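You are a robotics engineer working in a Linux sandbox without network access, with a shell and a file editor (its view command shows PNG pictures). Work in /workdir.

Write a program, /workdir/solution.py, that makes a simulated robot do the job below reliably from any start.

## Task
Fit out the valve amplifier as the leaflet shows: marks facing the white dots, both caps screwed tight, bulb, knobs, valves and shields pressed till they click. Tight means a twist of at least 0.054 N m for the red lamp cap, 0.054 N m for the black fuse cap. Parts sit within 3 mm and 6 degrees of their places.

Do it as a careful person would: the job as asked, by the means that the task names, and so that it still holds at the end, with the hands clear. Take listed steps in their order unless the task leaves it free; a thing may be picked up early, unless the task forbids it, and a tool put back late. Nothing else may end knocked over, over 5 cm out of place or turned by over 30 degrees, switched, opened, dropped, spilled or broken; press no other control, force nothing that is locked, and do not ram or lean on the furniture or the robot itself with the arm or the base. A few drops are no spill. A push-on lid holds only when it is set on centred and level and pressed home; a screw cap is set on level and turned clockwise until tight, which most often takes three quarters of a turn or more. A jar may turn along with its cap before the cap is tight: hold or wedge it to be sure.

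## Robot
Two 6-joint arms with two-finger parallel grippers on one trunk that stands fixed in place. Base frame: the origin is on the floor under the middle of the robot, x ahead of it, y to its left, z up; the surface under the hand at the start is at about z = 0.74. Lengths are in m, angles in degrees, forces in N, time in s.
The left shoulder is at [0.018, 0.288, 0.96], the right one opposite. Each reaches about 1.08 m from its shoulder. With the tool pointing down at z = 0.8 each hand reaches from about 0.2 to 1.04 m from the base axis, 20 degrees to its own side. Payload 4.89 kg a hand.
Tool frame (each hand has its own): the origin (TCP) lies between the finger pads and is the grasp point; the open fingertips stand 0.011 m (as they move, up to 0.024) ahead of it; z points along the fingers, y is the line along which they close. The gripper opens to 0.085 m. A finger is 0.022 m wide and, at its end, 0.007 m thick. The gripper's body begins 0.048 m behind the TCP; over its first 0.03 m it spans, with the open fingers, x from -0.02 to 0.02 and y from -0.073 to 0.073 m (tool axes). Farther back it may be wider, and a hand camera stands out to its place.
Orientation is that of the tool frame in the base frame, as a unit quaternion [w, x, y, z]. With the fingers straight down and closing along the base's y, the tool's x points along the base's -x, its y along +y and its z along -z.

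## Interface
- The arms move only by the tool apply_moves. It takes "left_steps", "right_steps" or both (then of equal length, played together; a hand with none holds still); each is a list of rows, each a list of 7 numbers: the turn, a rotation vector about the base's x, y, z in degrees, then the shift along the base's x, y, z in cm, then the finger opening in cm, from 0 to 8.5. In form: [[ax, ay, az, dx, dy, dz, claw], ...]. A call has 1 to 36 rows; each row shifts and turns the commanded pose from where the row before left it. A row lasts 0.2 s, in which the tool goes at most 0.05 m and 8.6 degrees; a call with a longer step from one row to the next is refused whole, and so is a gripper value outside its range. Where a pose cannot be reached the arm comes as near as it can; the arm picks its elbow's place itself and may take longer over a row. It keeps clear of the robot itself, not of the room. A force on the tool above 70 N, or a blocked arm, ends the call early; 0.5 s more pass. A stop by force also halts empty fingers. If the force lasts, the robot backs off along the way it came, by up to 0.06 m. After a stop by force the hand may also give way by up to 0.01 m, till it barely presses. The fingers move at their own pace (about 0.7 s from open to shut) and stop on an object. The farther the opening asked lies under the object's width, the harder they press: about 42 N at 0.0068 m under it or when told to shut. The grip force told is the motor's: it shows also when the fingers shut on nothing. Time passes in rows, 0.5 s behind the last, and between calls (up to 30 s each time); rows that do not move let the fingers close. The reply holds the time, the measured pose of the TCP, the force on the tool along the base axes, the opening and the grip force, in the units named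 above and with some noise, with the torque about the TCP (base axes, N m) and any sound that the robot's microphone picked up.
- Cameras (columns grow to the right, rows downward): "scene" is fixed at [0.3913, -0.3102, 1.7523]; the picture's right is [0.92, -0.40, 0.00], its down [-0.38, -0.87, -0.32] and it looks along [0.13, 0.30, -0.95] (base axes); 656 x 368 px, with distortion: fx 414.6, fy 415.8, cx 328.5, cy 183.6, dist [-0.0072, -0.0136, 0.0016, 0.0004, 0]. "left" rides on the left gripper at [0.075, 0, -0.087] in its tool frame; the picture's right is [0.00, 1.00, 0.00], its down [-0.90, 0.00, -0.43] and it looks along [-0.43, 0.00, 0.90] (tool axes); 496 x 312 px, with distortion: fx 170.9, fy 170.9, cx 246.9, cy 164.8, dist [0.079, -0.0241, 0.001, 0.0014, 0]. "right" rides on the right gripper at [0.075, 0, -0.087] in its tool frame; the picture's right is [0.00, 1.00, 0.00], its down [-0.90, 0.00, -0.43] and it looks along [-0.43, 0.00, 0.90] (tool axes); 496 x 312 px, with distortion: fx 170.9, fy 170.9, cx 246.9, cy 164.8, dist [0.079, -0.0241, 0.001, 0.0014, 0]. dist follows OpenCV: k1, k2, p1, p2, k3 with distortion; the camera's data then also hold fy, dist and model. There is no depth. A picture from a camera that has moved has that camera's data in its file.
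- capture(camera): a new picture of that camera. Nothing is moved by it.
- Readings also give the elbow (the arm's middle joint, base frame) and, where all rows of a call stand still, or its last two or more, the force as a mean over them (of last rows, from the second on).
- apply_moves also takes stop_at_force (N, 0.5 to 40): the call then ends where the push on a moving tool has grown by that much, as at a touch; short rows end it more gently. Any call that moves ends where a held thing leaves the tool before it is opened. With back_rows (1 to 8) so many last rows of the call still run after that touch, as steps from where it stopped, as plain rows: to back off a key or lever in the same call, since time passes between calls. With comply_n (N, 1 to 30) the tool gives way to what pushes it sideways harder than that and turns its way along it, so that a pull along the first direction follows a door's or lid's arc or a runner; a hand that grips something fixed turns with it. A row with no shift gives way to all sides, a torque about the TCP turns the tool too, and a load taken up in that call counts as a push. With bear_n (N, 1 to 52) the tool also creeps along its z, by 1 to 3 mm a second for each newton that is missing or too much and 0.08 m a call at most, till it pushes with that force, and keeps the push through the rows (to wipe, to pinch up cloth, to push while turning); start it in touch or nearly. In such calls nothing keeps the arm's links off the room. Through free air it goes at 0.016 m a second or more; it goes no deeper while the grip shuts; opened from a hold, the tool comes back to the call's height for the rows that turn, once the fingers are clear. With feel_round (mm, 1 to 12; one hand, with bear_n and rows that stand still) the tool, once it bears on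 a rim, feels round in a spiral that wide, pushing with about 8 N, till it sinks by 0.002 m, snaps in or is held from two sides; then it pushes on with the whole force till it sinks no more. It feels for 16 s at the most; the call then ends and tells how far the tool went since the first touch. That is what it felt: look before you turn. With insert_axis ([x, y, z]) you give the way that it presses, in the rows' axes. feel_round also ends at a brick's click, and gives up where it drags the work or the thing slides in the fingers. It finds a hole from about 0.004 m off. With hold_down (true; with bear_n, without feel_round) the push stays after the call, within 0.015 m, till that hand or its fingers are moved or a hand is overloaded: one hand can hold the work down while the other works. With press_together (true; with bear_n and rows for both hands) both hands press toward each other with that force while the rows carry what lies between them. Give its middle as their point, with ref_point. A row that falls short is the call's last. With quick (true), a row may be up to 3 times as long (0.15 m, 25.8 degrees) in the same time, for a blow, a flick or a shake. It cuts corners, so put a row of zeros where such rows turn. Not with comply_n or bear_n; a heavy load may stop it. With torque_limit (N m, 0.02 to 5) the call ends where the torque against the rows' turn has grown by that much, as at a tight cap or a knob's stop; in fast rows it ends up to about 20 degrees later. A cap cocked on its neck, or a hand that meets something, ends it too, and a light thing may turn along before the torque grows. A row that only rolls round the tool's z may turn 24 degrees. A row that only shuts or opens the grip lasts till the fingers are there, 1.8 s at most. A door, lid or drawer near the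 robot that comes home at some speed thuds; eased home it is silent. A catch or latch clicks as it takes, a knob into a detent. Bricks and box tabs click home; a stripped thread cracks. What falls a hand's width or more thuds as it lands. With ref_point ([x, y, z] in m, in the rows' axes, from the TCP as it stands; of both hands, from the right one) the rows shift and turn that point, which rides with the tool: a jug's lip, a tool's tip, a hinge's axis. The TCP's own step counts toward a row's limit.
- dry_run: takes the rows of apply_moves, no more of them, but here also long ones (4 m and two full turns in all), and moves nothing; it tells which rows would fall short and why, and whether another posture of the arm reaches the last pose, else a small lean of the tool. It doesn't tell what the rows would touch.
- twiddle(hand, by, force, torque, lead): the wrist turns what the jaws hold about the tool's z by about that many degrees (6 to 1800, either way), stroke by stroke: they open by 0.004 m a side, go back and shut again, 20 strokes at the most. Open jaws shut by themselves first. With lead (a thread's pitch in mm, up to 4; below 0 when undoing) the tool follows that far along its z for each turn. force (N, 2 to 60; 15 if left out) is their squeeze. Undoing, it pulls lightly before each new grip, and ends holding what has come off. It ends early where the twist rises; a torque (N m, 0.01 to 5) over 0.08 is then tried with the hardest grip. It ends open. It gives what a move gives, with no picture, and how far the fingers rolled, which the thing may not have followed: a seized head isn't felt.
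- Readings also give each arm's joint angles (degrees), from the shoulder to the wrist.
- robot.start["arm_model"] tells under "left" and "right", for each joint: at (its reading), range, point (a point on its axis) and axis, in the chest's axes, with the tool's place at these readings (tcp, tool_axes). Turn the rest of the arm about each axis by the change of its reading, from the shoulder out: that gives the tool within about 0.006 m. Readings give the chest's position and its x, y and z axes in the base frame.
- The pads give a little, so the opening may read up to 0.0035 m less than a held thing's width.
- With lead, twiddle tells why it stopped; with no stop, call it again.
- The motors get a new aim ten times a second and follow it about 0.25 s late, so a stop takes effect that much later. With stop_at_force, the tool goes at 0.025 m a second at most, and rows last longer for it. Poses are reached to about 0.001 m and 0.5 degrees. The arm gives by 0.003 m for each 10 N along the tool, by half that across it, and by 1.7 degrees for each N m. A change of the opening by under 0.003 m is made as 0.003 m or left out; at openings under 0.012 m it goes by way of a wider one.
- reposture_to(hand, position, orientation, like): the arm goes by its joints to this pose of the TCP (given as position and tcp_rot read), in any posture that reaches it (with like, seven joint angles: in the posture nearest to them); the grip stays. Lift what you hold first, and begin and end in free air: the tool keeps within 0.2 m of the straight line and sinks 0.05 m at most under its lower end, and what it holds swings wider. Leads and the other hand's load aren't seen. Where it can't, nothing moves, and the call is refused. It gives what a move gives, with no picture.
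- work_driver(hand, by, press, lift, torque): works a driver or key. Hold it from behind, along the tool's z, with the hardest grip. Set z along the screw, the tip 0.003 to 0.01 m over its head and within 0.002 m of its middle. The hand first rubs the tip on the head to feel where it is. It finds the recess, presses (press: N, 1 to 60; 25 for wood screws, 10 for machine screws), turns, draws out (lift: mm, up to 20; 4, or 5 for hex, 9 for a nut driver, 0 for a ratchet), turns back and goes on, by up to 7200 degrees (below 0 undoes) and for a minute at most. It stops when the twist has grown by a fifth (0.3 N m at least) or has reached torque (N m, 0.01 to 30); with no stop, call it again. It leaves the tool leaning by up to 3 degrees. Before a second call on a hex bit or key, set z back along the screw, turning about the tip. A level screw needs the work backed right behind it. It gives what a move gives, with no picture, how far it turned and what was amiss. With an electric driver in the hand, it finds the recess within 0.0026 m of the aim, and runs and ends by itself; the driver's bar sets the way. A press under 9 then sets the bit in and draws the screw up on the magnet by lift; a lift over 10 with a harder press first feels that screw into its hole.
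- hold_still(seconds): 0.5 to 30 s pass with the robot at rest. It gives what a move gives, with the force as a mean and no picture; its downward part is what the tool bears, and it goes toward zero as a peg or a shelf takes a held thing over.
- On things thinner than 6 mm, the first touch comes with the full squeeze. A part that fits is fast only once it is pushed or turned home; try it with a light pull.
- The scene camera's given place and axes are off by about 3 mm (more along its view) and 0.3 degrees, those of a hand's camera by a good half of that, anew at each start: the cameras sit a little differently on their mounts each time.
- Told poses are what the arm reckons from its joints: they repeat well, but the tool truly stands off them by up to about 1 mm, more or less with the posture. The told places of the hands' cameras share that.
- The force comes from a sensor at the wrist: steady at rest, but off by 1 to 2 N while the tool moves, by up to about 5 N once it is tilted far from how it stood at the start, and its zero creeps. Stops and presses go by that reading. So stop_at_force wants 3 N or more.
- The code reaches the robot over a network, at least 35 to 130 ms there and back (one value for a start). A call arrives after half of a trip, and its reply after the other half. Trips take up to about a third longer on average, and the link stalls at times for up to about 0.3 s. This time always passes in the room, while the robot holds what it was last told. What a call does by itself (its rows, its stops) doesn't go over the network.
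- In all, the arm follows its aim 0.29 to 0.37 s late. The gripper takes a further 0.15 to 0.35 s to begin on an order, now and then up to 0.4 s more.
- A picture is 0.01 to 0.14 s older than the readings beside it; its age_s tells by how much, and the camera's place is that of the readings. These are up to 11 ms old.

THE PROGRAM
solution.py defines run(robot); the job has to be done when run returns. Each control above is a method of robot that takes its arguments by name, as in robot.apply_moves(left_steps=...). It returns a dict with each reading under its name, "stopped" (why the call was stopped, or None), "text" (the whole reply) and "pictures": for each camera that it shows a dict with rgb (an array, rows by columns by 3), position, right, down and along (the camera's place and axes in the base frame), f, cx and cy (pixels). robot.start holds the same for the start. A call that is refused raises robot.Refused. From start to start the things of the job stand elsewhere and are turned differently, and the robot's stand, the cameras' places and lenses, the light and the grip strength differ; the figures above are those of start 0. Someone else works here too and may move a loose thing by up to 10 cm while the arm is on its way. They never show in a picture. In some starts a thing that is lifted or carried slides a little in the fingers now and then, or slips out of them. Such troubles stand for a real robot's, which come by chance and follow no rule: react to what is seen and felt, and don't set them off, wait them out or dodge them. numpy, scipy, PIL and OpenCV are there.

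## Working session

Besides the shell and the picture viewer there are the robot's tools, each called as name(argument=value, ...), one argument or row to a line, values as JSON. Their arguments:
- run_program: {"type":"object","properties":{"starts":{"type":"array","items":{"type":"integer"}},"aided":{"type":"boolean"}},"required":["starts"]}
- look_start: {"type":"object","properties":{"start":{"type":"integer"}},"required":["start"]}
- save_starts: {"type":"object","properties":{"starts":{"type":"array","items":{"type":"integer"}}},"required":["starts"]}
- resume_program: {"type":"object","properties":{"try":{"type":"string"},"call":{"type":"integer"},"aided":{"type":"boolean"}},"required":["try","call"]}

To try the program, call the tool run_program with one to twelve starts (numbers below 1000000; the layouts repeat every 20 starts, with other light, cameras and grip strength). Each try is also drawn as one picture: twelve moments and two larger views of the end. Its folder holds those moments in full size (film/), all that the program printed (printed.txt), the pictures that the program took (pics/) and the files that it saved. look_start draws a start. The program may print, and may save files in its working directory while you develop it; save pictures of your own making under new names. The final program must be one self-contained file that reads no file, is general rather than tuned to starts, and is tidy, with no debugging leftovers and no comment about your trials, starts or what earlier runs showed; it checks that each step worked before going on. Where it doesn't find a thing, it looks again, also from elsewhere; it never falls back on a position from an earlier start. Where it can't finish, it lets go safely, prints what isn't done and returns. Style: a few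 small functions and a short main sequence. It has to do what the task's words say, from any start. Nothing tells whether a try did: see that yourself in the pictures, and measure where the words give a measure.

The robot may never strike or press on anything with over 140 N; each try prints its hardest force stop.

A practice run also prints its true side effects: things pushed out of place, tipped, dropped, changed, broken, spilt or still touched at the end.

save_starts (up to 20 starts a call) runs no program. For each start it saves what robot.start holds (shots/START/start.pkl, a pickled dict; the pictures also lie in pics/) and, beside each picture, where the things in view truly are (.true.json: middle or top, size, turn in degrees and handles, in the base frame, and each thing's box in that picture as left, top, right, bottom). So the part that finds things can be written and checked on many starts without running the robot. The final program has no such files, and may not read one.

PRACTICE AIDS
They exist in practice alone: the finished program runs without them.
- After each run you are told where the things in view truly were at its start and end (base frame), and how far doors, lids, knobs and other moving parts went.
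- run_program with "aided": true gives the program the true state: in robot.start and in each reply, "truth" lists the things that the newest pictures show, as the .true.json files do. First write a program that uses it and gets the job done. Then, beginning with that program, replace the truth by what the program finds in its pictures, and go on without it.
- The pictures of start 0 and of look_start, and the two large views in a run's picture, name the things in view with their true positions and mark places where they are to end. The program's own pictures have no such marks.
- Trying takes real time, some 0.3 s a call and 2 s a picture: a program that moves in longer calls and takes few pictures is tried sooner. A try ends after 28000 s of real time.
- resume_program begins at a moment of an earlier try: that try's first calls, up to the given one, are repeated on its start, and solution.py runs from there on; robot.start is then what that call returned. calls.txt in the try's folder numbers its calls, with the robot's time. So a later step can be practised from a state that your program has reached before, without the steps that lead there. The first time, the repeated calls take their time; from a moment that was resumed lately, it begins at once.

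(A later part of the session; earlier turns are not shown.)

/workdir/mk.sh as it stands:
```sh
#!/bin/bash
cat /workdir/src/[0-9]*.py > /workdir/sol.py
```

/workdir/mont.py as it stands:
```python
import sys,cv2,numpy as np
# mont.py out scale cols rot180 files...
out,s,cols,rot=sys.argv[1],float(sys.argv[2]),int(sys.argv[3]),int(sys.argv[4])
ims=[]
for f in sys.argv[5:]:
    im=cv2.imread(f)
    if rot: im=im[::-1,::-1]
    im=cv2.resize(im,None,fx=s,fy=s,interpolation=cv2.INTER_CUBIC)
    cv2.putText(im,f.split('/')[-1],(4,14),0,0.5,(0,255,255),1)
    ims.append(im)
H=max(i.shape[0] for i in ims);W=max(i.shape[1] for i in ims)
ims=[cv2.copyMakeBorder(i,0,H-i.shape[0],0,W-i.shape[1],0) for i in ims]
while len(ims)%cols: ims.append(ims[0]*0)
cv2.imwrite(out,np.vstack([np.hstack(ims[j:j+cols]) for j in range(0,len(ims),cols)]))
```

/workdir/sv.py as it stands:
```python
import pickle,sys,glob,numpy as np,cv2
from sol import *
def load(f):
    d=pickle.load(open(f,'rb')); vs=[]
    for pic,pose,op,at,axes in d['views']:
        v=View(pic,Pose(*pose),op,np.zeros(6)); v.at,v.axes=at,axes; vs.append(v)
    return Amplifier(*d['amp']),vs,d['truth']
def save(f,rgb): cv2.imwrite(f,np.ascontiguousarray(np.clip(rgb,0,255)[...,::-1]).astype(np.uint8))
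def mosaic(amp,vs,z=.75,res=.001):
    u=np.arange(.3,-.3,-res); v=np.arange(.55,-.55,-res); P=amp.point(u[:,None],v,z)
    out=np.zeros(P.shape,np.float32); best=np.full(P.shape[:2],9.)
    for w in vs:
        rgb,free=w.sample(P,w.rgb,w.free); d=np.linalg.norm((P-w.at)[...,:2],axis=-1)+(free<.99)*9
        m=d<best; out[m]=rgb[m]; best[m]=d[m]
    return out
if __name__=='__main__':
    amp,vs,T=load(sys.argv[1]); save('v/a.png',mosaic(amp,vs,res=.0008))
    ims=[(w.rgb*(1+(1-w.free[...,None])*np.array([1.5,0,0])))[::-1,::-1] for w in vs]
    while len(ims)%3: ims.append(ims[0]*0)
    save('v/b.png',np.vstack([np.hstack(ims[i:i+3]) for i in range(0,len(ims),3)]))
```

View /workdir/v/a.png

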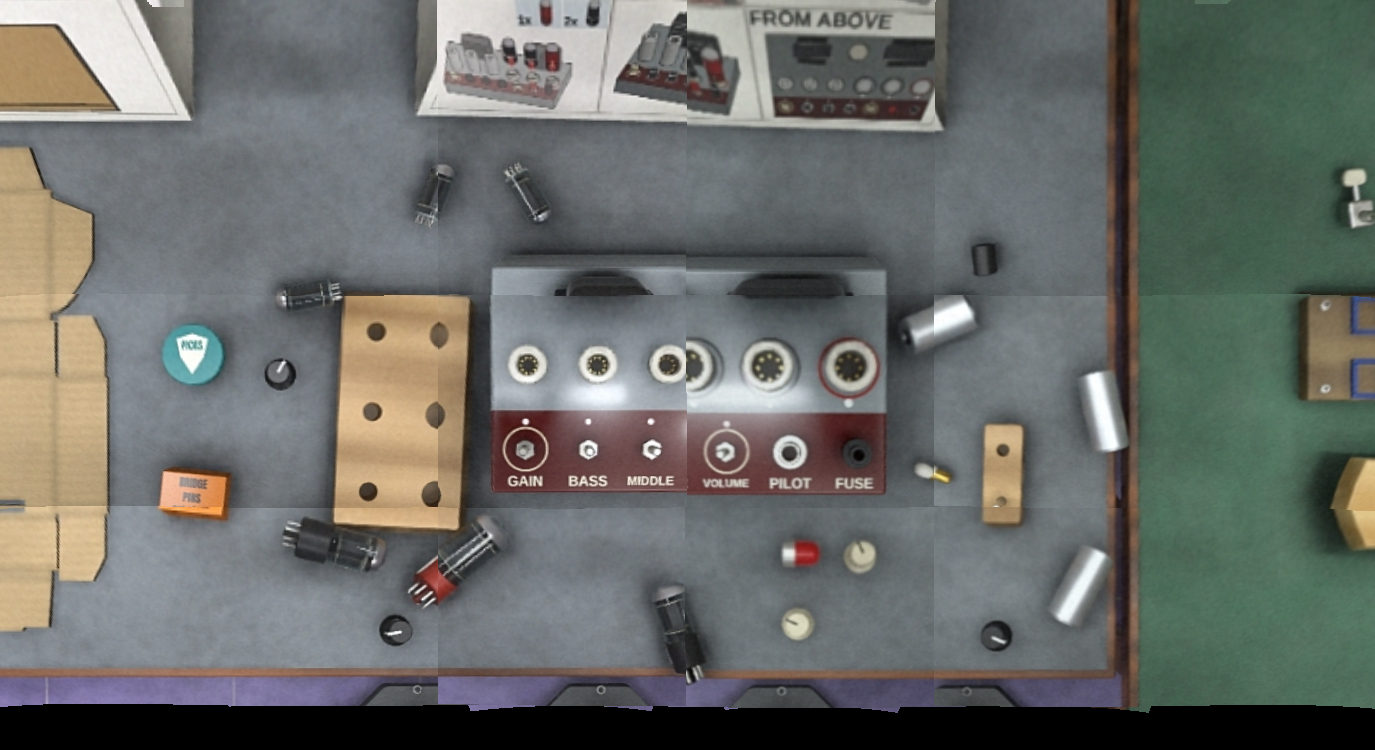

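View /workdir/v/b.png

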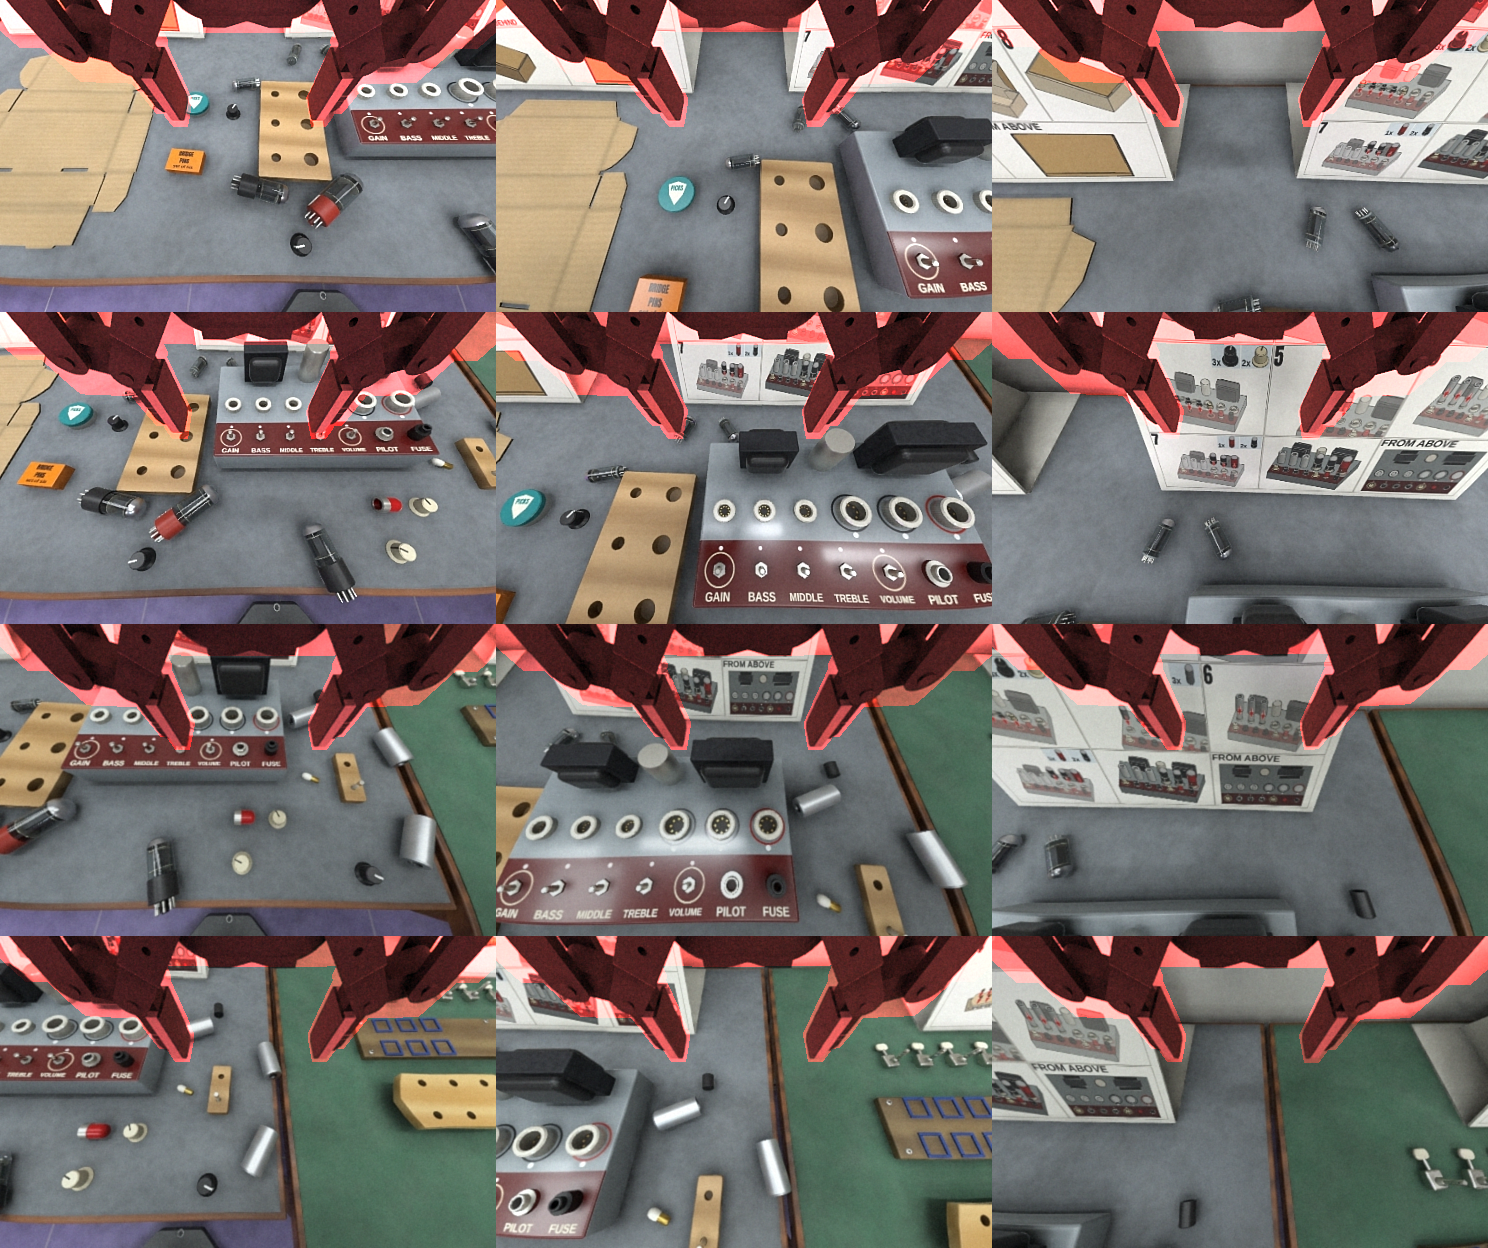

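run_program(
  starts=[1,2,3,4,5,6,7,8,9,10],
  aided=true,
)

```text
start 1: the program crashed; ended at 22 s after 13 calls; force stops 0; side effects: none; picture: runs/011_start1/film.png
truly, at the start (base frame, m): mains fuse middle [0.519, -0.29, 0.761], turned -78.0 degrees; small valve middle [0.529, 0.201, 0.75], turned 105.0 degrees; valve shield middle [0.379, 0.001, 0.755], turned 168.0 degrees; small valve middle [0.737, -0.005, 0.75], turned -5.0 degrees; valve shield middle [0.397, -0.154, 0.755], turned 98.0 degrees; small valve middle [0.405, 0.163, 0.75], turned 117.0 degrees; valve shield middle [0.462, -0.159, 0.755], turned 140.0 degrees; power valve middle [0.658, 0.234, 0.756], turned 22.0 degrees; power valve middle [0.752, -0.154, 0.756], turned -9.0 degrees; rectifier valve middle [0.419, 0.082, 0.756], turned -4.0 degrees; cream amplifier knob middle [0.459, -0.338, 0.749], turned 126.0 degrees; black amplifier knob middle [0.761, 0.071, 0.749], turned -133.0 degrees; black amplifier knob middle [0.42, -0.096, 0.749], turned 69.0 degrees; black amplifier knob middle [0.448, -0.239, 0.749], turned -114.0 degrees; cream amplifier knob middle [0.462, 0.007, 0.749], turned 5.0 degrees; pilot bulb middle [0.728, -0.115, 0.745], turned -112.0 degrees
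truly, at the end (base frame, m): mains fuse middle [0.519, -0.29, 0.761], turned -78.0 degrees; small valve middle [0.529, 0.201, 0.75], turned 105.0 degrees; valve shield middle [0.379, 0.001, 0.755], turned 168.0 degrees; small valve middle [0.737, -0.005, 0.75], turned -5.0 degrees; valve shield middle [0.397, -0.154, 0.755], turned 98.0 degrees; small valve middle [0.405, 0.163, 0.75], turned 117.0 degrees; valve shield middle [0.462, -0.159, 0.755], turned 140.0 degrees; power valve middle [0.658, 0.234, 0.756], turned 22.0 degrees; power valve middle [0.752, -0.154, 0.756], turned -9.0 degrees; rectifier valve middle [0.419, 0.082, 0.756], turned -4.0 degrees; cream amplifier knob middle [0.459, -0.338, 0.749], turned 126.0 degrees; black amplifier knob middle [0.761, 0.071, 0.749], turned -133.0 degrees; black amplifier knob middle [0.42, -0.096, 0.749], turned 69.0 degrees; black amplifier knob middle [0.448, -0.239, 0.749], turned -114.0 degrees; cream amplifier knob middle [0.462, 0.007, 0.749], turned 5.0 degrees; pilot bulb middle [0.728, -0.115, 0.745], turned -112.0 degrees
Traceback (most recent call last):
  File "solution.py", line 10, in run
    calibrate(b,arm); log('cal',arm.amp,arm.mount[:3]*1e3,np.degrees(arm.mount[3:]))
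    ~~~~~~~~~^^^^^^^
  File "/workdir/sol.py", line 404, in calibrate
    amp, _ = fit_dots(views[:1], amp, 0.012)
             ~~~~~~~~^^^^^^^^^^^^^^^^^^^^^^^
  File "/workdir/sol.py", line 374, in fit_dots
    raise Trouble("the white dots are not seen")
sol.Trouble: the white dots are not seen

start 2: the program ran to its end; ended at 158 s after 92 calls; force stops 0; side effects: none; picture: runs/011_start2/film.png
truly, at the start (base frame, m): mains fuse middle [0.498, -0.223, 0.761], turned -95.0 degrees; small valve middle [0.587, 0.267, 0.75], turned -25.0 degrees; valve shield middle [0.625, -0.244, 0.755], turned -65.0 degrees; small valve middle [0.705, 0.194, 0.75], turned -82.0 degrees; valve shield middle [0.411, -0.229, 0.755], turned 8.0 degrees; small valve middle [0.539, 0.124, 0.75], turned -174.0 degrees; valve shield middle [0.701, -0.254, 0.755], turned -148.0 degrees; power valve middle [0.414, 0.232, 0.756], turned 114.0 degrees; power valve middle [0.381, 0.032, 0.756], turned 131.0 degrees; rectifier valve middle [0.386, -0.128, 0.756], turned -78.0 degrees; cream amplifier knob middle [0.455, -0.095, 0.749], turned 162.0 degrees; black amplifier knob middle [0.448, -0.151, 0.749], turned 153.0 degrees; black amplifier knob middle [0.544, -0.315, 0.749], turned -165.0 degrees; black amplifier knob middle [0.463, -0.005, 0.749], turned 141.0 degrees; cream amplifier knob middle [0.731, -0.156, 0.749], turned 35.0 degrees; pilot bulb middle [0.398, -0.348, 0.745], turned -69.0 degrees
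truly, at the end (base frame, m): mains fuse middle [0.498, -0.223, 0.761], turned -95.0 degrees; small valve middle [0.587, 0.267, 0.75], turned -25.0 degrees; valve shield middle [0.625, -0.244, 0.755], turned -65.0 degrees; small valve middle [0.705, 0.194, 0.75], turned -82.0 degrees; valve shield middle [0.411, -0.229, 0.755], turned 8.0 degrees; small valve middle [0.539, 0.124, 0.75], turned -174.0 degrees; valve shield middle [0.701, -0.254, 0.755], turned -148.0 degrees; power valve middle [0.414, 0.232, 0.756], turned 114.0 degrees; power valve middle [0.381, 0.032, 0.756], turned 131.0 degrees; rectifier valve middle [0.386, -0.128, 0.756], turned -78.0 degrees; cream amplifier knob middle [0.455, -0.095, 0.749], turned 162.0 degrees; black amplifier knob middle [0.447, -0.151, 0.749], turned 154.0 degrees; black amplifier knob middle [0.544, -0.315, 0.749], turned -165.0 degrees; black amplifier knob middle [0.463, -0.005, 0.749], turned 141.0 degrees; cream amplifier knob middle [0.731, -0.156, 0.749], turned 35.0 degrees; pilot bulb middle [0.398, -0.348, 0.745], turned -69.0 degrees

start 3: the program ran to its end; ended at 140 s after 79 calls; force stops 0; side effects: none; picture: runs/011_start3/film.png
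truly, at the start (base frame, m): small valve middle [0.445, -0.08, 0.75], turned -127.0 degrees; valve shield middle [0.498, -0.074, 0.755], turned -114.0 degrees; small valve middle [0.485, 0.27, 0.75], turned -6.0 degrees; valve shield middle [0.794, -0.009, 0.755], turned 154.0 degrees; small valve middle [0.682, 0.221, 0.778], turned -90.0 degrees; valve shield middle [0.656, -0.315, 0.755], turned -28.0 degrees; power valve middle [0.798, 0.121, 0.756], turned -85.0 degrees; power valve middle [0.741, 0.288, 0.756], turned 133.0 degrees; rectifier valve middle [0.745, 0.18, 0.756], turned -105.0 degrees; cream amplifier knob middle [0.559, -0.33, 0.749], turned -57.0 degrees; black amplifier knob middle [0.584, 0.293, 0.749], turned 119.0 degrees; black amplifier knob middle [0.547, -0.247, 0.749], turned -24.0 degrees; black amplifier knob middle [0.485, 0.142, 0.749], turned 69.0 degrees; cream amplifier knob middle [0.523, 0.087, 0.749], turned -84.0 degrees; pilot bulb middle [0.781, -0.179, 0.745], turned -5.0 degrees; red lamp cap middle [0.733, -0.271, 0.75], turned -50.0 degrees
truly, at the end (base frame, m): mains fuse middle [0.606, -0.229, 0.761], turned -109.0 degrees; small valve middle [0.445, -0.08, 0.75], turned -127.0 degrees; valve shield middle [0.498, -0.074, 0.755], turned -114.0 degrees; small valve middle [0.485, 0.27, 0.75], turned -6.0 degrees; valve shield middle [0.794, -0.009, 0.755], turned 154.0 degrees; small valve middle [0.682, 0.221, 0.778], turned -90.0 degrees; valve shield middle [0.656, -0.315, 0.755], turned -28.0 degrees; power valve middle [0.798, 0.121, 0.756], turned -85.0 degrees; power valve middle [0.741, 0.288, 0.756], turned 133.0 degrees; rectifier valve middle [0.745, 0.18, 0.756], turned -105.0 degrees; cream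 amplifier knob middle [0.559, -0.33, 0.749], turned -57.0 degrees; black amplifier knob middle [0.584, 0.293, 0.749], turned 119.0 degrees; black amplifier knob middle [0.547, -0.247, 0.749], turned -24.0 degrees; black amplifier knob middle [0.484, 0.142, 0.749], turned 69.0 degrees; cream amplifier knob middle [0.523, 0.087, 0.749], turned -83.0 degrees; pilot bulb middle [0.781, -0.179, 0.745], turned -5.0 degrees

start 4: the program crashed; ended at 24 s after 13 calls; force stops 0; side effects: none; picture: runs/011_start4/film.png
truly, at the start (base frame, m): mains fuse middle [0.841, -0.315, 0.761], turned -65.0 degrees; small valve middle [0.756, 0.329, 0.75], turned 173.0 degrees; valve shield middle [0.555, -0.06, 0.755], turned -101.0 degrees; small valve middle [0.721, 0.349, 0.75], turned -116.0 degrees; valve shield middle [0.61, -0.239, 0.755], turned 155.0 degrees; small valve middle [0.79, 0.266, 0.75], turned 108.0 degrees; valve shield middle [0.83, -0.054, 0.755], turned -86.0 degrees; power valve middle [0.472, 0.015, 0.755], turned -59.0 degrees; power valve middle [0.525, 0.267, 0.756], turned -107.0 degrees; rectifier valve middle [0.504, 0.17, 0.756], turned -84.0 degrees; cream amplifier knob middle [0.508, -0.275, 0.749], turned 157.0 degrees; black amplifier knob middle [0.556, 0.028, 0.749], turned -29.0 degrees; black amplifier knob middle [0.849, 0.061, 0.749], turned -177.0 degrees; black amplifier knob middle [0.491, -0.18, 0.749], turned 137.0 degrees; cream amplifier knob middle [0.768, -0.261, 0.749], turned -123.0 degrees; pilot bulb middle [0.605, -0.335, 0.745], turned -38.0 degrees
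truly, at the end (base frame, m): mains fuse middle [0.841, -0.315, 0.761], turned -65.0 degrees; valve shield middle [0.555, -0.06, 0.755], turned -101.0 degrees; valve shield middle [0.61, -0.239, 0.755], turned 155.0 degrees; valve shield middle [0.83, -0.054, 0.755], turned -86.0 degrees; power valve middle [0.472, 0.015, 0.755], turned -59.0 degrees; power valve middle [0.525, 0.267, 0.756], turned -107.0 degrees; rectifier valve middle [0.504, 0.17, 0.756], turned -84.0 degrees; cream amplifier knob middle [0.508, -0.275, 0.749], turned 157.0 degrees; black amplifier knob middle [0.556, 0.028, 0.749], turned -29.0 degrees; black amplifier knob middle [0.849, 0.061, 0.749], turned -177.0 degrees; black amplifier knob middle [0.491, -0.18, 0.749], turned 137.0 degrees; cream amplifier knob middle [0.768, -0.261, 0.749], turned -123.0 degrees; pilot bulb middle [0.605, -0.335, 0.745], turned -38.0 degrees; red lamp cap middle [0.847, -0.112, 0.75], turned 79.0 degrees; black fuse cap middle [0.696, -0.275, 0.749], turned 7.0 degrees; valve amplifier middle [0.7, -0.04, 0.796], turned -90.0 degrees
Traceback (most recent call last):
  File "solution.py", line 10, in run
    calibrate(b,arm); log('cal',arm.amp,arm.mount[:3]*1e3,np.degrees(arm.mount[3:]))
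    ~~~~~~~~~^^^^^^^
  File "/workdir/sol.py", line 404, in calibrate
    amp, _ = fit_dots(views[:1], amp, 0.012)
             ~~~~~~~~^^^^^^^^^^^^^^^^^^^^^^^
  File "/workdir/sol.py", line 374, in fit_dots
    raise Trouble("the white dots are not seen")
sol.Trouble: the white dots are not seen

start 5: the program ran to its end; ended at 163 s after 93 calls; force stops 0; side effects: none; picture: runs/011_start5/film.png
truly, at the start (base frame, m): mains fuse middle [0.575, -0.298, 0.761], turned -98.0 degrees; small valve middle [0.62, 0.205, 0.75], turned -121.0 degrees; valve shield middle [0.683, -0.379, 0.755], turned 89.0 degrees; small valve middle [0.748, -0.055, 0.75], turned 38.0 degrees; valve shield middle [0.446, -0.234, 0.755], turned -45.0 degrees; small valve middle [0.658, 0.138, 0.75], turned -102.0 degrees; valve shield middle [0.492, -0.381, 0.755], turned -48.0 degrees; power valve middle [0.383, -0.014, 0.756], turned -146.0 degrees; power valve middle [0.377, 0.059, 0.756], turned -145.0 degrees; rectifier valve middle [0.389, 0.12, 0.756], turned 128.0 degrees; cream amplifier knob middle [0.586, -0.367, 0.749], turned -134.0 degrees; black amplifier knob middle [0.452, -0.132, 0.749], turned -156.0 degrees; black amplifier knob middle [0.389, -0.162, 0.749], turned -165.0 degrees; black amplifier knob middle [0.461, 0.02, 0.749], turned -164.0 degrees; cream amplifier knob middle [0.743, 0.037, 0.749], turned -149.0 degrees; pilot bulb middle [0.409, -0.296, 0.745], turned 175.0 degrees
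truly, at the end (base frame, m): mains fuse middle [0.575, -0.298, 0.761], turned -98.0 degrees; small valve middle [0.62, 0.205, 0.75], turned -121.0 degrees; valve shield middle [0.683, -0.379, 0.755], turned 89.0 degrees; small valve middle [0.748, -0.055, 0.75], turned 38.0 degrees; valve shield middle [0.446, -0.234, 0.755], turned -45.0 degrees; small valve middle [0.658, 0.138, 0.75], turned -102.0 degrees; valve shield middle [0.492, -0.381, 0.755], turned -48.0 degrees; power valve middle [0.383, -0.014, 0.756], turned -146.0 degrees; power valve middle [0.377, 0.059, 0.756], turned -145.0 degrees; rectifier valve middle [0.389, 0.12, 0.756], turned 128.0 degrees; cream amplifier knob middle [0.586, -0.367, 0.749], turned -134.0 degrees; black amplifier knob middle [0.453, -0.132, 0.749], turned -156.0 degrees; black amplifier knob middle [0.388, -0.162, 0.749], turned -164.0 degrees; black amplifier knob middle [0.462, 0.02, 0.749], turned -163.0 degrees; cream amplifier knob middle [0.743, 0.037, 0.749], turned -149.0 degrees; pilot bulb middle [0.409, -0.296, 0.745], turned 175.0 degrees

start 6: the program ran to its end; ended at 140 s after 79 calls; force stops 0; side effects: none; picture: runs/011_start6/film.png
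truly, at the start (base frame, m): mains fuse middle [0.563, -0.169, 0.761], turned -96.0 degrees; small valve middle [0.456, 0.027, 0.75], turned -102.0 degrees; valve shield middle [0.684, -0.223, 0.755], turned -125.0 degrees; small valve middle [0.562, 0.379, 0.75], turned 156.0 degrees; valve shield middle [0.765, -0.209, 0.755], turned 169.0 degrees; small valve middle [0.715, 0.394, 0.75], turned -148.0 degrees; valve shield middle [0.485, -0.103, 0.755], turned 69.0 degrees; power valve middle [0.507, 0.089, 0.756], turned 52.0 degrees; power valve middle [0.409, 0.184, 0.755], turned -51.0 degrees; rectifier valve middle [0.73, 0.274, 0.756], turned 47.0 degrees; cream amplifier knob middle [0.458, 0.191, 0.749], turned 13.0 degrees; black amplifier knob middle [0.624, 0.397, 0.749], turned 176.0 degrees; black amplifier knob middle [0.791, -0.087, 0.749], turned 0.0 degrees; black amplifier knob middle [0.779, 0.078, 0.749], turned -117.0 degrees; cream amplifier knob middle [0.516, 0.029, 0.749], turned 95.0 degrees; pilot bulb middle [0.692, -0.163, 0.745], turned 175.0 degrees
truly, at the end (base frame, m): mains fuse middle [0.563, -0.169, 0.761], turned -96.0 degrees; small valve middle [0.456, 0.027, 0.75], turned -102.0 degrees; valve shield middle [0.684, -0.223, 0.755], turned -125.0 degrees; valve shield middle [0.765, -0.209, 0.755], turned 169.0 degrees; small valve middle [0.715, 0.394, 0.75], turned -148.0 degrees; valve shield middle [0.485, -0.103, 0.755], turned 69.0 degrees; power valve middle [0.507, 0.089, 0.756], turned 52.0 degrees; power valve middle [0.406, 0.191, 0.756], turned 110.0 degrees; rectifier valve middle [0.73, 0.274, 0.756], turned 47.0 degrees; cream amplifier knob middle [0.457, 0.191, 0.749], turned 14.0 degrees; black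 amplifier knob middle [0.791, -0.087, 0.749], turned 0.0 degrees; black amplifier knob middle [0.779, 0.078, 0.749], turned -117.0 degrees; cream amplifier knob middle [0.515, 0.029, 0.749], turned 96.0 degrees; pilot bulb middle [0.692, -0.163, 0.745], turned 175.0 degrees; red lamp cap middle [0.796, 0.0, 0.75], turned -18.0 degrees; black fuse cap middle [0.519, -0.236, 0.749], turned 136.0 degrees

start 7: the program ran to its end; ended at 168 s after 95 calls; force stops 0; side effects: none; picture: runs/011_start7/film.png
truly, at the start (base frame, m): small valve middle [0.704, 0.364, 0.75], turned 81.0 degrees; valve shield middle [0.419, -0.148, 0.755], turned 96.0 degrees; small valve middle [0.725, 0.312, 0.75], turned -9.0 degrees; valve shield middle [0.44, -0.032, 0.755], turned -26.0 degrees; small valve middle [0.74, 0.161, 0.75], turned -54.0 degrees; valve shield middle [0.863, -0.185, 0.755], turned 136.0 degrees; power valve middle [0.695, 0.42, 0.756], turned 156.0 degrees; power valve middle [0.442, 0.269, 0.756], turned -100.0 degrees; rectifier valve middle [0.408, 0.367, 0.756], turned -128.0 degrees; cream amplifier knob middle [0.747, -0.061, 0.749], turned -176.0 degrees; black amplifier knob middle [0.386, 0.074, 0.749], turned -28.0 degrees; black amplifier knob middle [0.403, 0.204, 0.749], turned -70.0 degrees; black amplifier knob middle [0.45, 0.139, 0.749], turned 18.0 degrees; cream amplifier knob middle [0.369, 0.274, 0.749], turned -88.0 degrees; pilot bulb middle [0.559, -0.09, 0.745], turned -99.0 degrees; red lamp cap middle [0.458, 0.071, 0.75], turned -46.0 degrees
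truly, at the end (base frame, m): mains fuse middle [0.564, -0.181, 0.761], turned -68.0 degrees; small valve middle [0.704, 0.364, 0.75], turned 81.0 degrees; valve shield middle [0.419, -0.148, 0.755], turned 96.0 degrees; small valve middle [0.725, 0.312, 0.75], turned -9.0 degrees; valve shield middle [0.44, -0.032, 0.755], turned -26.0 degrees; small valve middle [0.74, 0.161, 0.75], turned -54.0 degrees; valve shield middle [0.863, -0.185, 0.755], turned 136.0 degrees; power valve middle [0.695, 0.42, 0.756], turned 156.0 degrees; power valve middle [0.442, 0.269, 0.756], turned -100.0 degrees; cream amplifier knob middle [0.747, -0.061, 0.749], turned -176.0 degrees; black amplifier knob middle [0.386, 0.074, 0.749], turned -27.0 degrees; black amplifier knob middle [0.404, 0.204, 0.749], turned -70.0 degrees; black amplifier knob middle [0.449, 0.14, 0.749], turned 18.0 degrees; cream amplifier knob middle [0.369, 0.274, 0.749], turned -88.0 degrees; pilot bulb middle [0.559, -0.09, 0.745], turned -99.0 degrees; red lamp cap middle [0.458, 0.071, 0.75], turned -46.0 degrees

start 8: the program ran to its end; ended at 177 s after 94 calls; force stops 0; side effects: none; picture: runs/011_start8/film.png
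truly, at the start (base frame, m): mains fuse middle [0.679, -0.178, 0.761], turned -92.0 degrees; small valve middle [0.439, 0.329, 0.75], turned 146.0 degrees; valve shield middle [0.491, 0.095, 0.755], turned 174.0 degrees; small valve middle [0.776, 0.379, 0.75], turned 55.0 degrees; valve shield middle [0.6, -0.125, 0.755], turned -175.0 degrees; small valve middle [0.542, 0.444, 0.75], turned 155.0 degrees; valve shield middle [0.734, -0.102, 0.755], turned -10.0 degrees; power valve middle [0.465, 0.383, 0.756], turned 130.0 degrees; power valve middle [0.711, 0.466, 0.756], turned 142.0 degrees; rectifier valve middle [0.481, 0.222, 0.756], turned 6.0 degrees; cream amplifier knob middle [0.543, -0.127, 0.749], turned -133.0 degrees; black amplifier knob middle [0.514, 0.161, 0.749], turned 122.0 degrees; black amplifier knob middle [0.459, -0.04, 0.749], turned 95.0 degrees; black amplifier knob middle [0.773, 0.101, 0.749], turned 76.0 degrees; cream amplifier knob middle [0.464, -0.086, 0.749], turned -163.0 degrees; pilot bulb middle [0.77, -0.007, 0.745], turned 39.0 degrees
truly, at the end (base frame, m): small valve middle [0.439, 0.329, 0.75], turned 146.0 degrees; valve shield middle [0.491, 0.095, 0.755], turned 174.0 degrees; small valve middle [0.776, 0.379, 0.75], turned 55.0 degrees; valve shield middle [0.6, -0.125, 0.755], turned -175.0 degrees; small valve middle [0.542, 0.444, 0.75], turned 155.0 degrees; valve shield middle [0.734, -0.102, 0.755], turned -10.0 degrees; power valve middle [0.465, 0.383, 0.756], turned 130.0 degrees; power valve middle [0.711, 0.466, 0.756], turned 142.0 degrees; rectifier valve middle [0.481, 0.222, 0.756], turned 6.0 degrees; black amplifier knob middle [0.514, 0.161, 0.749], turned 121.0 degrees; black amplifier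 knob middle [0.46, -0.041, 0.749], turned 96.0 degrees; black amplifier knob middle [0.773, 0.101, 0.749], turned 76.0 degrees; cream amplifier knob middle [0.464, -0.087, 0.749], turned -162.0 degrees; red lamp cap middle [0.458, -0.162, 0.75], turned -163.0 degrees; black fuse cap middle [0.533, -0.199, 0.749], turned -116.0 degrees; fuse block middle [0.699, -0.179, 0.747], turned -92.0 degrees
truly, parts that move: brown flat box right lid wing turns from 90 (shut) to 0 (open) degrees: 0 at the start, 0 to 0 on the way, 0 at the end

start 9: the program ran to its end; ended at 159 s after 93 calls; force stops 0; side effects: none; picture: runs/011_start9/film.png
truly, at the start (base frame, m): mains fuse middle [0.579, -0.31, 0.761], turned -75.0 degrees; small valve middle [0.471, 0.29, 0.75], turned -119.0 degrees; valve shield middle [0.418, -0.026, 0.755], turned -79.0 degrees; small valve middle [0.735, 0.114, 0.75], turned 169.0 degrees; valve shield middle [0.411, -0.156, 0.755], turned -79.0 degrees; small valve middle [0.399, 0.034, 0.75], turned -38.0 degrees; valve shield middle [0.741, -0.184, 0.755], turned -161.0 degrees; power valve middle [0.741, 0.049, 0.756], turned -169.0 degrees; power valve middle [0.73, 0.209, 0.756], turned 84.0 degrees; rectifier valve middle [0.604, 0.307, 0.756], turned -71.0 degrees; cream amplifier knob middle [0.597, -0.233, 0.749], turned 125.0 degrees; black amplifier knob middle [0.449, -0.212, 0.749], turned -105.0 degrees; black amplifier knob middle [0.742, -0.011, 0.749], turned 68.0 degrees; black amplifier knob middle [0.417, 0.236, 0.749], turned -99.0 degrees; cream amplifier knob middle [0.476, 0.188, 0.749], turned -42.0 degrees; pilot bulb middle [0.75, -0.273, 0.745], turned -82.0 degrees
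truly, at the end (base frame, m): mains fuse middle [0.579, -0.31, 0.761], turned -75.0 degrees; small valve middle [0.471, 0.29, 0.75], turned -119.0 degrees; valve shield middle [0.418, -0.026, 0.755], turned -79.0 degrees; small valve middle [0.735, 0.114, 0.75], turned 169.0 degrees; valve shield middle [0.411, -0.156, 0.755], turned -79.0 degrees; small valve middle [0.399, 0.034, 0.75], turned -38.0 degrees; valve shield middle [0.741, -0.184, 0.755], turned -161.0 degrees; power valve middle [0.741, 0.049, 0.756], turned -169.0 degrees; power valve middle [0.73, 0.209, 0.756], turned 84.0 degrees; rectifier valve middle [0.604, 0.307, 0.756], turned -71.0 degrees; cream amplifier knob middle [0.597, -0.233, 0.749], turned 125.0 degrees; black amplifier knob middle [0.449, -0.213, 0.749], turned -105.0 degrees; black amplifier knob middle [0.742, -0.011, 0.749], turned 68.0 degrees; black amplifier knob middle [0.416, 0.236, 0.749], turned -103.0 degrees; cream amplifier knob middle [0.477, 0.188, 0.749], turned -42.0 degrees; pilot bulb middle [0.75, -0.273, 0.745], turned -82.0 degrees

start 10: the program ran to its end; ended at 162 s after 92 calls; force stops 0; side effects: none; picture: runs/011_start10/film.png
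truly, at the start (base frame, m): mains fuse middle [0.69, -0.365, 0.761], turned -112.0 degrees; small valve middle [0.657, 0.231, 0.75], turned -6.0 degrees; valve shield middle [0.505, -0.236, 0.755], turned -176.0 degrees; small valve middle [0.613, 0.247, 0.75], turned 117.0 degrees; valve shield middle [0.503, -0.144, 0.755], turned -36.0 degrees; small valve middle [0.474, 0.061, 0.75], turned 70.0 degrees; valve shield middle [0.496, -0.299, 0.755], turned 101.0 degrees; power valve middle [0.542, 0.194, 0.755], turned 167.0 degrees; power valve middle [0.506, 0.119, 0.755], turned 160.0 degrees; rectifier valve middle [0.836, 0.107, 0.756], turned -70.0 degrees; cream amplifier knob middle [0.842, -0.096, 0.749], turned -173.0 degrees; black amplifier knob middle [0.832, -0.152, 0.749], turned -18.0 degrees; black amplifier knob middle [0.568, -0.105, 0.749], turned -111.0 degrees; black amplifier knob middle [0.567, -0.215, 0.749], turned 140.0 degrees; cream amplifier knob middle [0.53, -0.391, 0.749], turned 91.0 degrees; pilot bulb middle [0.845, -0.353, 0.745], turned -77.0 degrees
truly, at the end (base frame, m): mains fuse middle [0.69, -0.365, 0.761], turned -112.0 degrees; small valve middle [0.657, 0.231, 0.75], turned -6.0 degrees; valve shield middle [0.505, -0.236, 0.755], turned -176.0 degrees; small valve middle [0.613, 0.247, 0.75], turned 117.0 degrees; valve shield middle [0.503, -0.144, 0.755], turned -36.0 degrees; small valve middle [0.474, 0.061, 0.75], turned 70.0 degrees; valve shield middle [0.496, -0.299, 0.755], turned 101.0 degrees; power valve middle [0.542, 0.194, 0.755], turned 167.0 degrees; power valve middle [0.506, 0.119, 0.755], turned 160.0 degrees; rectifier valve middle [0.836, 0.107, 0.756], turned -70.0 degrees; cream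 amplifier knob middle [0.842, -0.096, 0.749], turned -173.0 degrees; black amplifier knob middle [0.832, -0.152, 0.749], turned -18.0 degrees; black amplifier knob middle [0.568, -0.104, 0.749], turned -112.0 degrees; black amplifier knob middle [0.568, -0.215, 0.749], turned 140.0 degrees; cream amplifier knob middle [0.53, -0.391, 0.749], turned 104.0 degrees; pilot bulb middle [0.845, -0.353, 0.745], turned -77.0 degrees
```

```bash
cd /workdir; for s in 1 2 3 4 5 6 7 8 9 10; do echo == $s; grep -E "^(amp|cal|MOVED)|reach" runs/011_start$s/log.txt | sed 's/np.float64//g; s/Amplifier//' | sed -E 's/([0-9]\.[0-9]{4})[0-9]+/\1/g' | cut -c1-200; grep -E "^REL" runs/011_start$s/log.txt | awk '{printf "%s; ", $0} /back/{print ""}' | sed 's/REL //g; s/  */ /g' | cut -c1-250; done | head -70; python mont.py v/a.png 1 3 1 $(ls runs/011_start1/pics/0*left.png | sed -n 2,4p) $(ls runs/011_start4/pics/0*left.png | sed -n 2,4p)
```

```text
== 1
amp (x=(0.5943), y=(-0.1234), yaw=0)
== 2
amp (x=(0.5943), y=(-0.0724), yaw=0)
cal (x=(0.5955), y=(-0.0823), yaw=(-0.0671)) [ 2.4121 -0.6398 -1.8528] [-0.121  -0.0371  0.1421]
cal (x=(0.5971), y=(-0.0828), yaw=(0.0516)) [ 1.6186 -0.1311  0.507 ] [-0.2344 -0.1168  0.0791]
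over [ -0.4 0.6 -70.8] (162.0, 0) 0.0316; grip [ -0.4 -0.1 -19.8] (162.0, 0) 0.0184; lift [ 0.2 0.1 -19. ] (162.0, 0) 0.0184; carry [ 0.3 0. -19.9] (162.0, 0) 0.0184; back [ 0.1 0.4 -20.5] (162.0, 0) 0.0184; 
over [ 1. -0.1 -70.6] (153.0, 0) 0.0324; grip [ -0.9 0.2 -19.8] (153.0, 0) 0.0184; lift [ -0.1 0.1 -20.2] (154.0, 0) 0.0184; carry [ 0. 0. -19.9] (153.0, 0) 0.0184; back [ -0.9 -0.6 -20.3] (154.0, 0) 0.0184; 
over [ 0.3 -0.2 -70. ] (141.0, 0) 0.0324; grip [ -0.2 -0.5 -20.6] (141.0, 0) 0.0188; lift [ -0.8 0. -20.6] (141.0, 0) 0.0188; carry [ -0.1 -0.3 -20.1] (142.0, 1) 0.0188; back [ -0.5 -0.7 -20.4] (141.0, 0) 0.0188; 
== 3
amp (x=(0.6453), y=(-0.0394), yaw=0)
cal (x=(0.6464), y=(-0.0395), yaw=(0.0592)) [-0.209   0.2593 -2.1481] [-0.2057  0.0293  0.0082]
cal (x=(0.6450), y=(-0.0386), yaw=(-0.0660)) [-1.2834  0.0574  0.9186] [-0.2006 -0.2793  0.0657]
over [ 0.8 1. -70.7] (69.0, 0) 0.0319; grip [ -0.5 0. -20.6] (69.0, 1) 0.0184; lift [ -0.3 -0.3 -21. ] (69.0, 1) 0.0184; carry [ -0.9 -0.5 -20.9] (69.0, 1) 0.0184; back [ 0.2 -0.1 -20.3] (69.0, 1) 0.0184; 
over [ -0.6 -0.1 -69.5] (-84.0, 0) 0.0319; grip [ 0.1 -0.1 -19.7] (-84.0, 0) 0.0192; lift [ -0.7 -0.3 -19.7] (-84.0, 0) 0.0192; carry [ -0.4 -0.7 -19.9] (-84.0, 0) 0.0192; back [ -0.8 -0.5 -19.6] (-84.0, 0) 0.0192; 
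== 4
amp (x=(0.6933), y=(-0.0424), yaw=0)
== 5
amp (x=(0.5943), y=(-0.0874), yaw=0)
cal (x=(0.5953), y=(-0.0890), yaw=(0.0341)) [-0.7089  0.0324 -1.9864] [-0.1511 -0.0366 -0.0373]
cal (x=(0.5939), y=(-0.0897), yaw=(0.0458)) [ 0.3365 -0.7207  2.677 ] [-0.1271  0.2711 -0.0091]
over [ 0.1 -1. -70.8] (-156.0, 0) 0.0326; grip [ 0.5 0.1 -19.8] (-156.0, 0) 0.0185; lift [ -0.2 0.2 -19.2] (-156.0, 1) 0.0185; carry [ 0.2 -0.5 -19.7] (-156.0, 1) 0.0185; back [ 0.9 0. -19.7] (-156.0, 0) 0.0185; 
over [ -0.3 -0.2 -70.5] (-165.0, 0) 0.0326; grip [ -0.8 0. -19.3] (-164.0, 1) 0.0185; lift [ -0.9 0. -19. ] (-164.0, 0) 0.0185; carry [ 0.1 -0.6 -19.6] (-164.0, 0) 0.0185; back [ -0.7 0.2 -19.7] (-164.0, 0) 0.0185; 
over [ 0.2 0.3 -69.9] (-164.0, 0) 0.0318; grip [ 0.2 -0.5 -19.3] (-163.0, 0) 0.0185; lift [ -0.1 -0.2 -19.2] (-163.0, 0) 0.0185; carry [ 0.4 -0.3 -19.3] (-163.0, 0) 0.0185; back [ -0.1 -0.2 -19.7] (-163.0, 0) 0.0185; 
== 6
amp (x=(0.6423), y=(0.0595), yaw=0)
cal (x=(0.6453), y=(0.0615), yaw=(0.0392)) [ 0.2406  1.1438 -0.2093] [-0.047   0.2377 -0.0589]
cal (x=(0.6453), y=(0.0590), yaw=(0.0247)) [0.7791 1.9314 4.1329] [-0.0196  0.0456 -0.387 ]
over [ -0.3 0.2 -70.5] (13.0, 0) 0.0319; grip [ -0.8 -0.3 -19.1] (14.0, 0) 0.0182; lift [ -0.7 -0.8 -18.9] (14.0, 0) 0.0182; carry [ -0.7 0.1 -19.7] (14.0, 0) 0.0182; back [ -0.9 -0.8 -19.5] (14.0, 0) 0.0182; 
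over [ -0.4 0.2 -69.3] (95.0, 0) 0.0315; grip [ -0.8 -0.6 -20.6] (95.0, 1) 0.0186; lift [ -1.1 -1.3 -20.3] (96.0, 0) 0.0186; carry [ -2. -0.9 -20.9] (96.0, 0) 0.0186; back [ -1.2 -0.4 -20.4] (96.0, 1) 0.0186; 
== 7
amp (x=(0.5973), y=(0.1105), yaw=0)
cal (x=(0.5956), y=(0.1091), yaw=(-0.0970)) [ 2.1376 -1.8417 -2.0471] [-0.1226 -0.0569 -0.1956]
cal (x=(0.5967), y=(0.1104), yaw=(-0.0644)) [-1.0282 -0.835   1.0195] [-0.3301  0.2349  0.0178]
over [ 0.3 -0.4 -70.5] (-28.0, 0) 0.032; grip [ 0.2 0.8 -19.8] (-28.0, 1) 0.0185; lift [ 0.2 0.6 -20.1] (-27.0, 0) 0.0185; carry [ 0.2 0.2 -19.7] (-28.0, 0) 0.0185; back [ 0. -0.3 -19.2] (-27.0, 0) 0.0185; 
over [ 0.3 0.5 -69.6] (-70.0, 0) 0.0325; grip [ -0.4 0.4 -20.3] (-70.0, 0) 0.0185; lift [ 0. 0.1 -19.8] (-70.0, 1) 0.0185; carry [ -0.1 0.8 -20.4] (-70.0, 1) 0.0185; back [ -0.6 0.2 -19.8] (-70.0, 1) 0.0185; 
over [ -0.3 0.4 -69.7] (18.0, 0) 0.0325; grip [ -0.8 0.5 -19.8] (18.0, 0) 0.0185; lift [ -0.8 0.4 -19.7] (18.0, 0) 0.0185; carry [ -0.9 0.6 -19.7] (18.0, 0) 0.0185; back [ -0.9 0.8 -20. ] (18.0, 0) 0.0185; 
== 8
amp (x=(0.6423), y=(0.1075), yaw=0)
cal (x=(0.6452), y=(0.1095), yaw=(-0.0123)) [ 1.7365 -0.3537  2.6048] [-0.2686 -0.1759 -0.024 ]
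cal (x=(0.6475), y=(0.1100), yaw=(0.0938)) [ 0.6323 -0.3769 -2.4072] [ 0.0281  0.1873 -0.2485]
over [ 0.7 -0.3 -70.1] (122.0, 0) 0.0323; grip [ -1. -0.4 -19.3] (121.0, 0) 0.0186; lift [ -1. 0.1 -18.4] (121.0, 0) 0.0186; carry [ -1.2 -0.1 -19. ] (121.0, 0) 0.0186; back [ -0.4 -0.3 -19.8] (121.0, 0) 0.0186; 
over [ -0.6 -0.1 -69.6] (95.0, 0) 0.0323; grip [ 0.2 -0.1 -19.6] (96.0, 0) 0.0194; lift [ 0. -0.1 -19.8] (95.0, 0) 0.0194; carry [ 0.5 0.1 -19.7] (95.0, 0) 0.0194; back [ 0.2 -0.6 -20.1] (96.0, 0) 0.0194; 
over [ 0.1 0.2 -70.3] (-163.0, 0) 0.0319; grip [ 0.3 -0.9 -18.9] (-162.0, 0) 0.0182; lift [ 0. 0. -19.1] (-162.0, 0) 0.0182; carry [ 0. -0.4 -19.1] (-162.0, 1) 0.0182; back [ 0.4 0. -19.2] (-162.0, 0) 0.0182; 
== 9
amp (x=(0.5943), y=(-0.0394), yaw=0)
cal (x=(0.5953), y=(-0.0396), yaw=(-0.0304)) [ 1.4596 -0.6799 -0.912 ] [-0.0194 -0.0697  0.0769]
cal (x=(0.5950), y=(-0.0413), yaw=(0.0099)) [-0.933  -0.2757 -1.8585] [-0.2496  0.1552  0.0116]
over [ 0.7 0.5 -71.2] (-105.0, 0) 0.0324; grip [ 0.5 0.6 -18.7] (-105.0, 1) 0.0184; lift [ -0.6 0.7 -18.8] (-106.0, 1) 0.0184; carry [ -0.6 0.8 -18.3] (-105.0, 1) 0.0184; back [ 0.1 0.2 -19.3] (-105.0, 0) 0.0184; 
over [ 0.4 -0.4 -70.5] (-99.0, 0) 0.0317; grip [ 0. 0. -19.3] (-99.0, 0) 0.0187; lift [ -0.8 -0.1 -19.2] (-99.0, 0) 0.0187; carry [ -0.7 0. -19.5] (-99.0, 0) 0.0187; back [ 0.5 0. -19.3] (-102.0, 0) 0.0187; 
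over [ 0. 0.5 -70.1] (-42.0, 0) 0.0317; grip [ 0.3 0.4 -19. ] (-42.0, 0) 0.0191; lift [ 0.9 0.5 -18.9] (-42.0, 0) 0.0191; carry [ 0.7 -0.2 -19.1] (-42.0, 0) 0.0191; back [ 0.1 0.2 -19.6] (-42.0, 0) 0.0191; 
== 10
amp (x=(0.6933), y=(-0.0874), yaw=0)
cal (x=(0.6964), y=(-0.0905), yaw=(0.0497)) [-0.7004 -0.6737 -1.6885] [-0.5096  0.0804 -0.1339]
cal (x=(0.6964), y=(-0.0893), yaw=(-0.0542)) [-0.923   2.2004  2.8225] [-0.054  -0.1337  0.174 ]
over [ 0.3 0.2 -70. ] (-111.0, 0) 0.0325; grip [ 0.2 1.2 -20.6] (-111.0, 1) 0.0184; lift [ 0. 0.3 -20.4] (-111.0, 0) 0.0184; carry [ -0.7 1. -20.4] (-111.0, 0) 0.0184; back [ -0.1 0.9 -20.7] (-111.0, 1) 0.0184; 
over [ -0.6 -0.5 -70.3] (140.0, 0) 0.032; grip [ 0.7 0.2 -19.5] (141.0, 0) 0.0192; lift [ 1.4 0.2 -19.9] (140.0, 1) 0.0192; carry [ 0.3 0.8 -19.7] (140.0, 0) 0.0192; back [ 1. 0.1 -20. ] (140.0, 0) 0.0192; 
over [ 0.1 0.8 -70.4] (91.0, 0) 0.032; grip [ 0.1 0.7 -19.8] (91.0, 0) 0.0192; lift [ 0.6 0.4 -19.5] (91.0, 0) 0.0192; carry [ -0.5 1. -19.5] (103.0, 0) 0.0184; back [ 0. 0.5 -19.8] (104.0, 0) 0.0184; 
```

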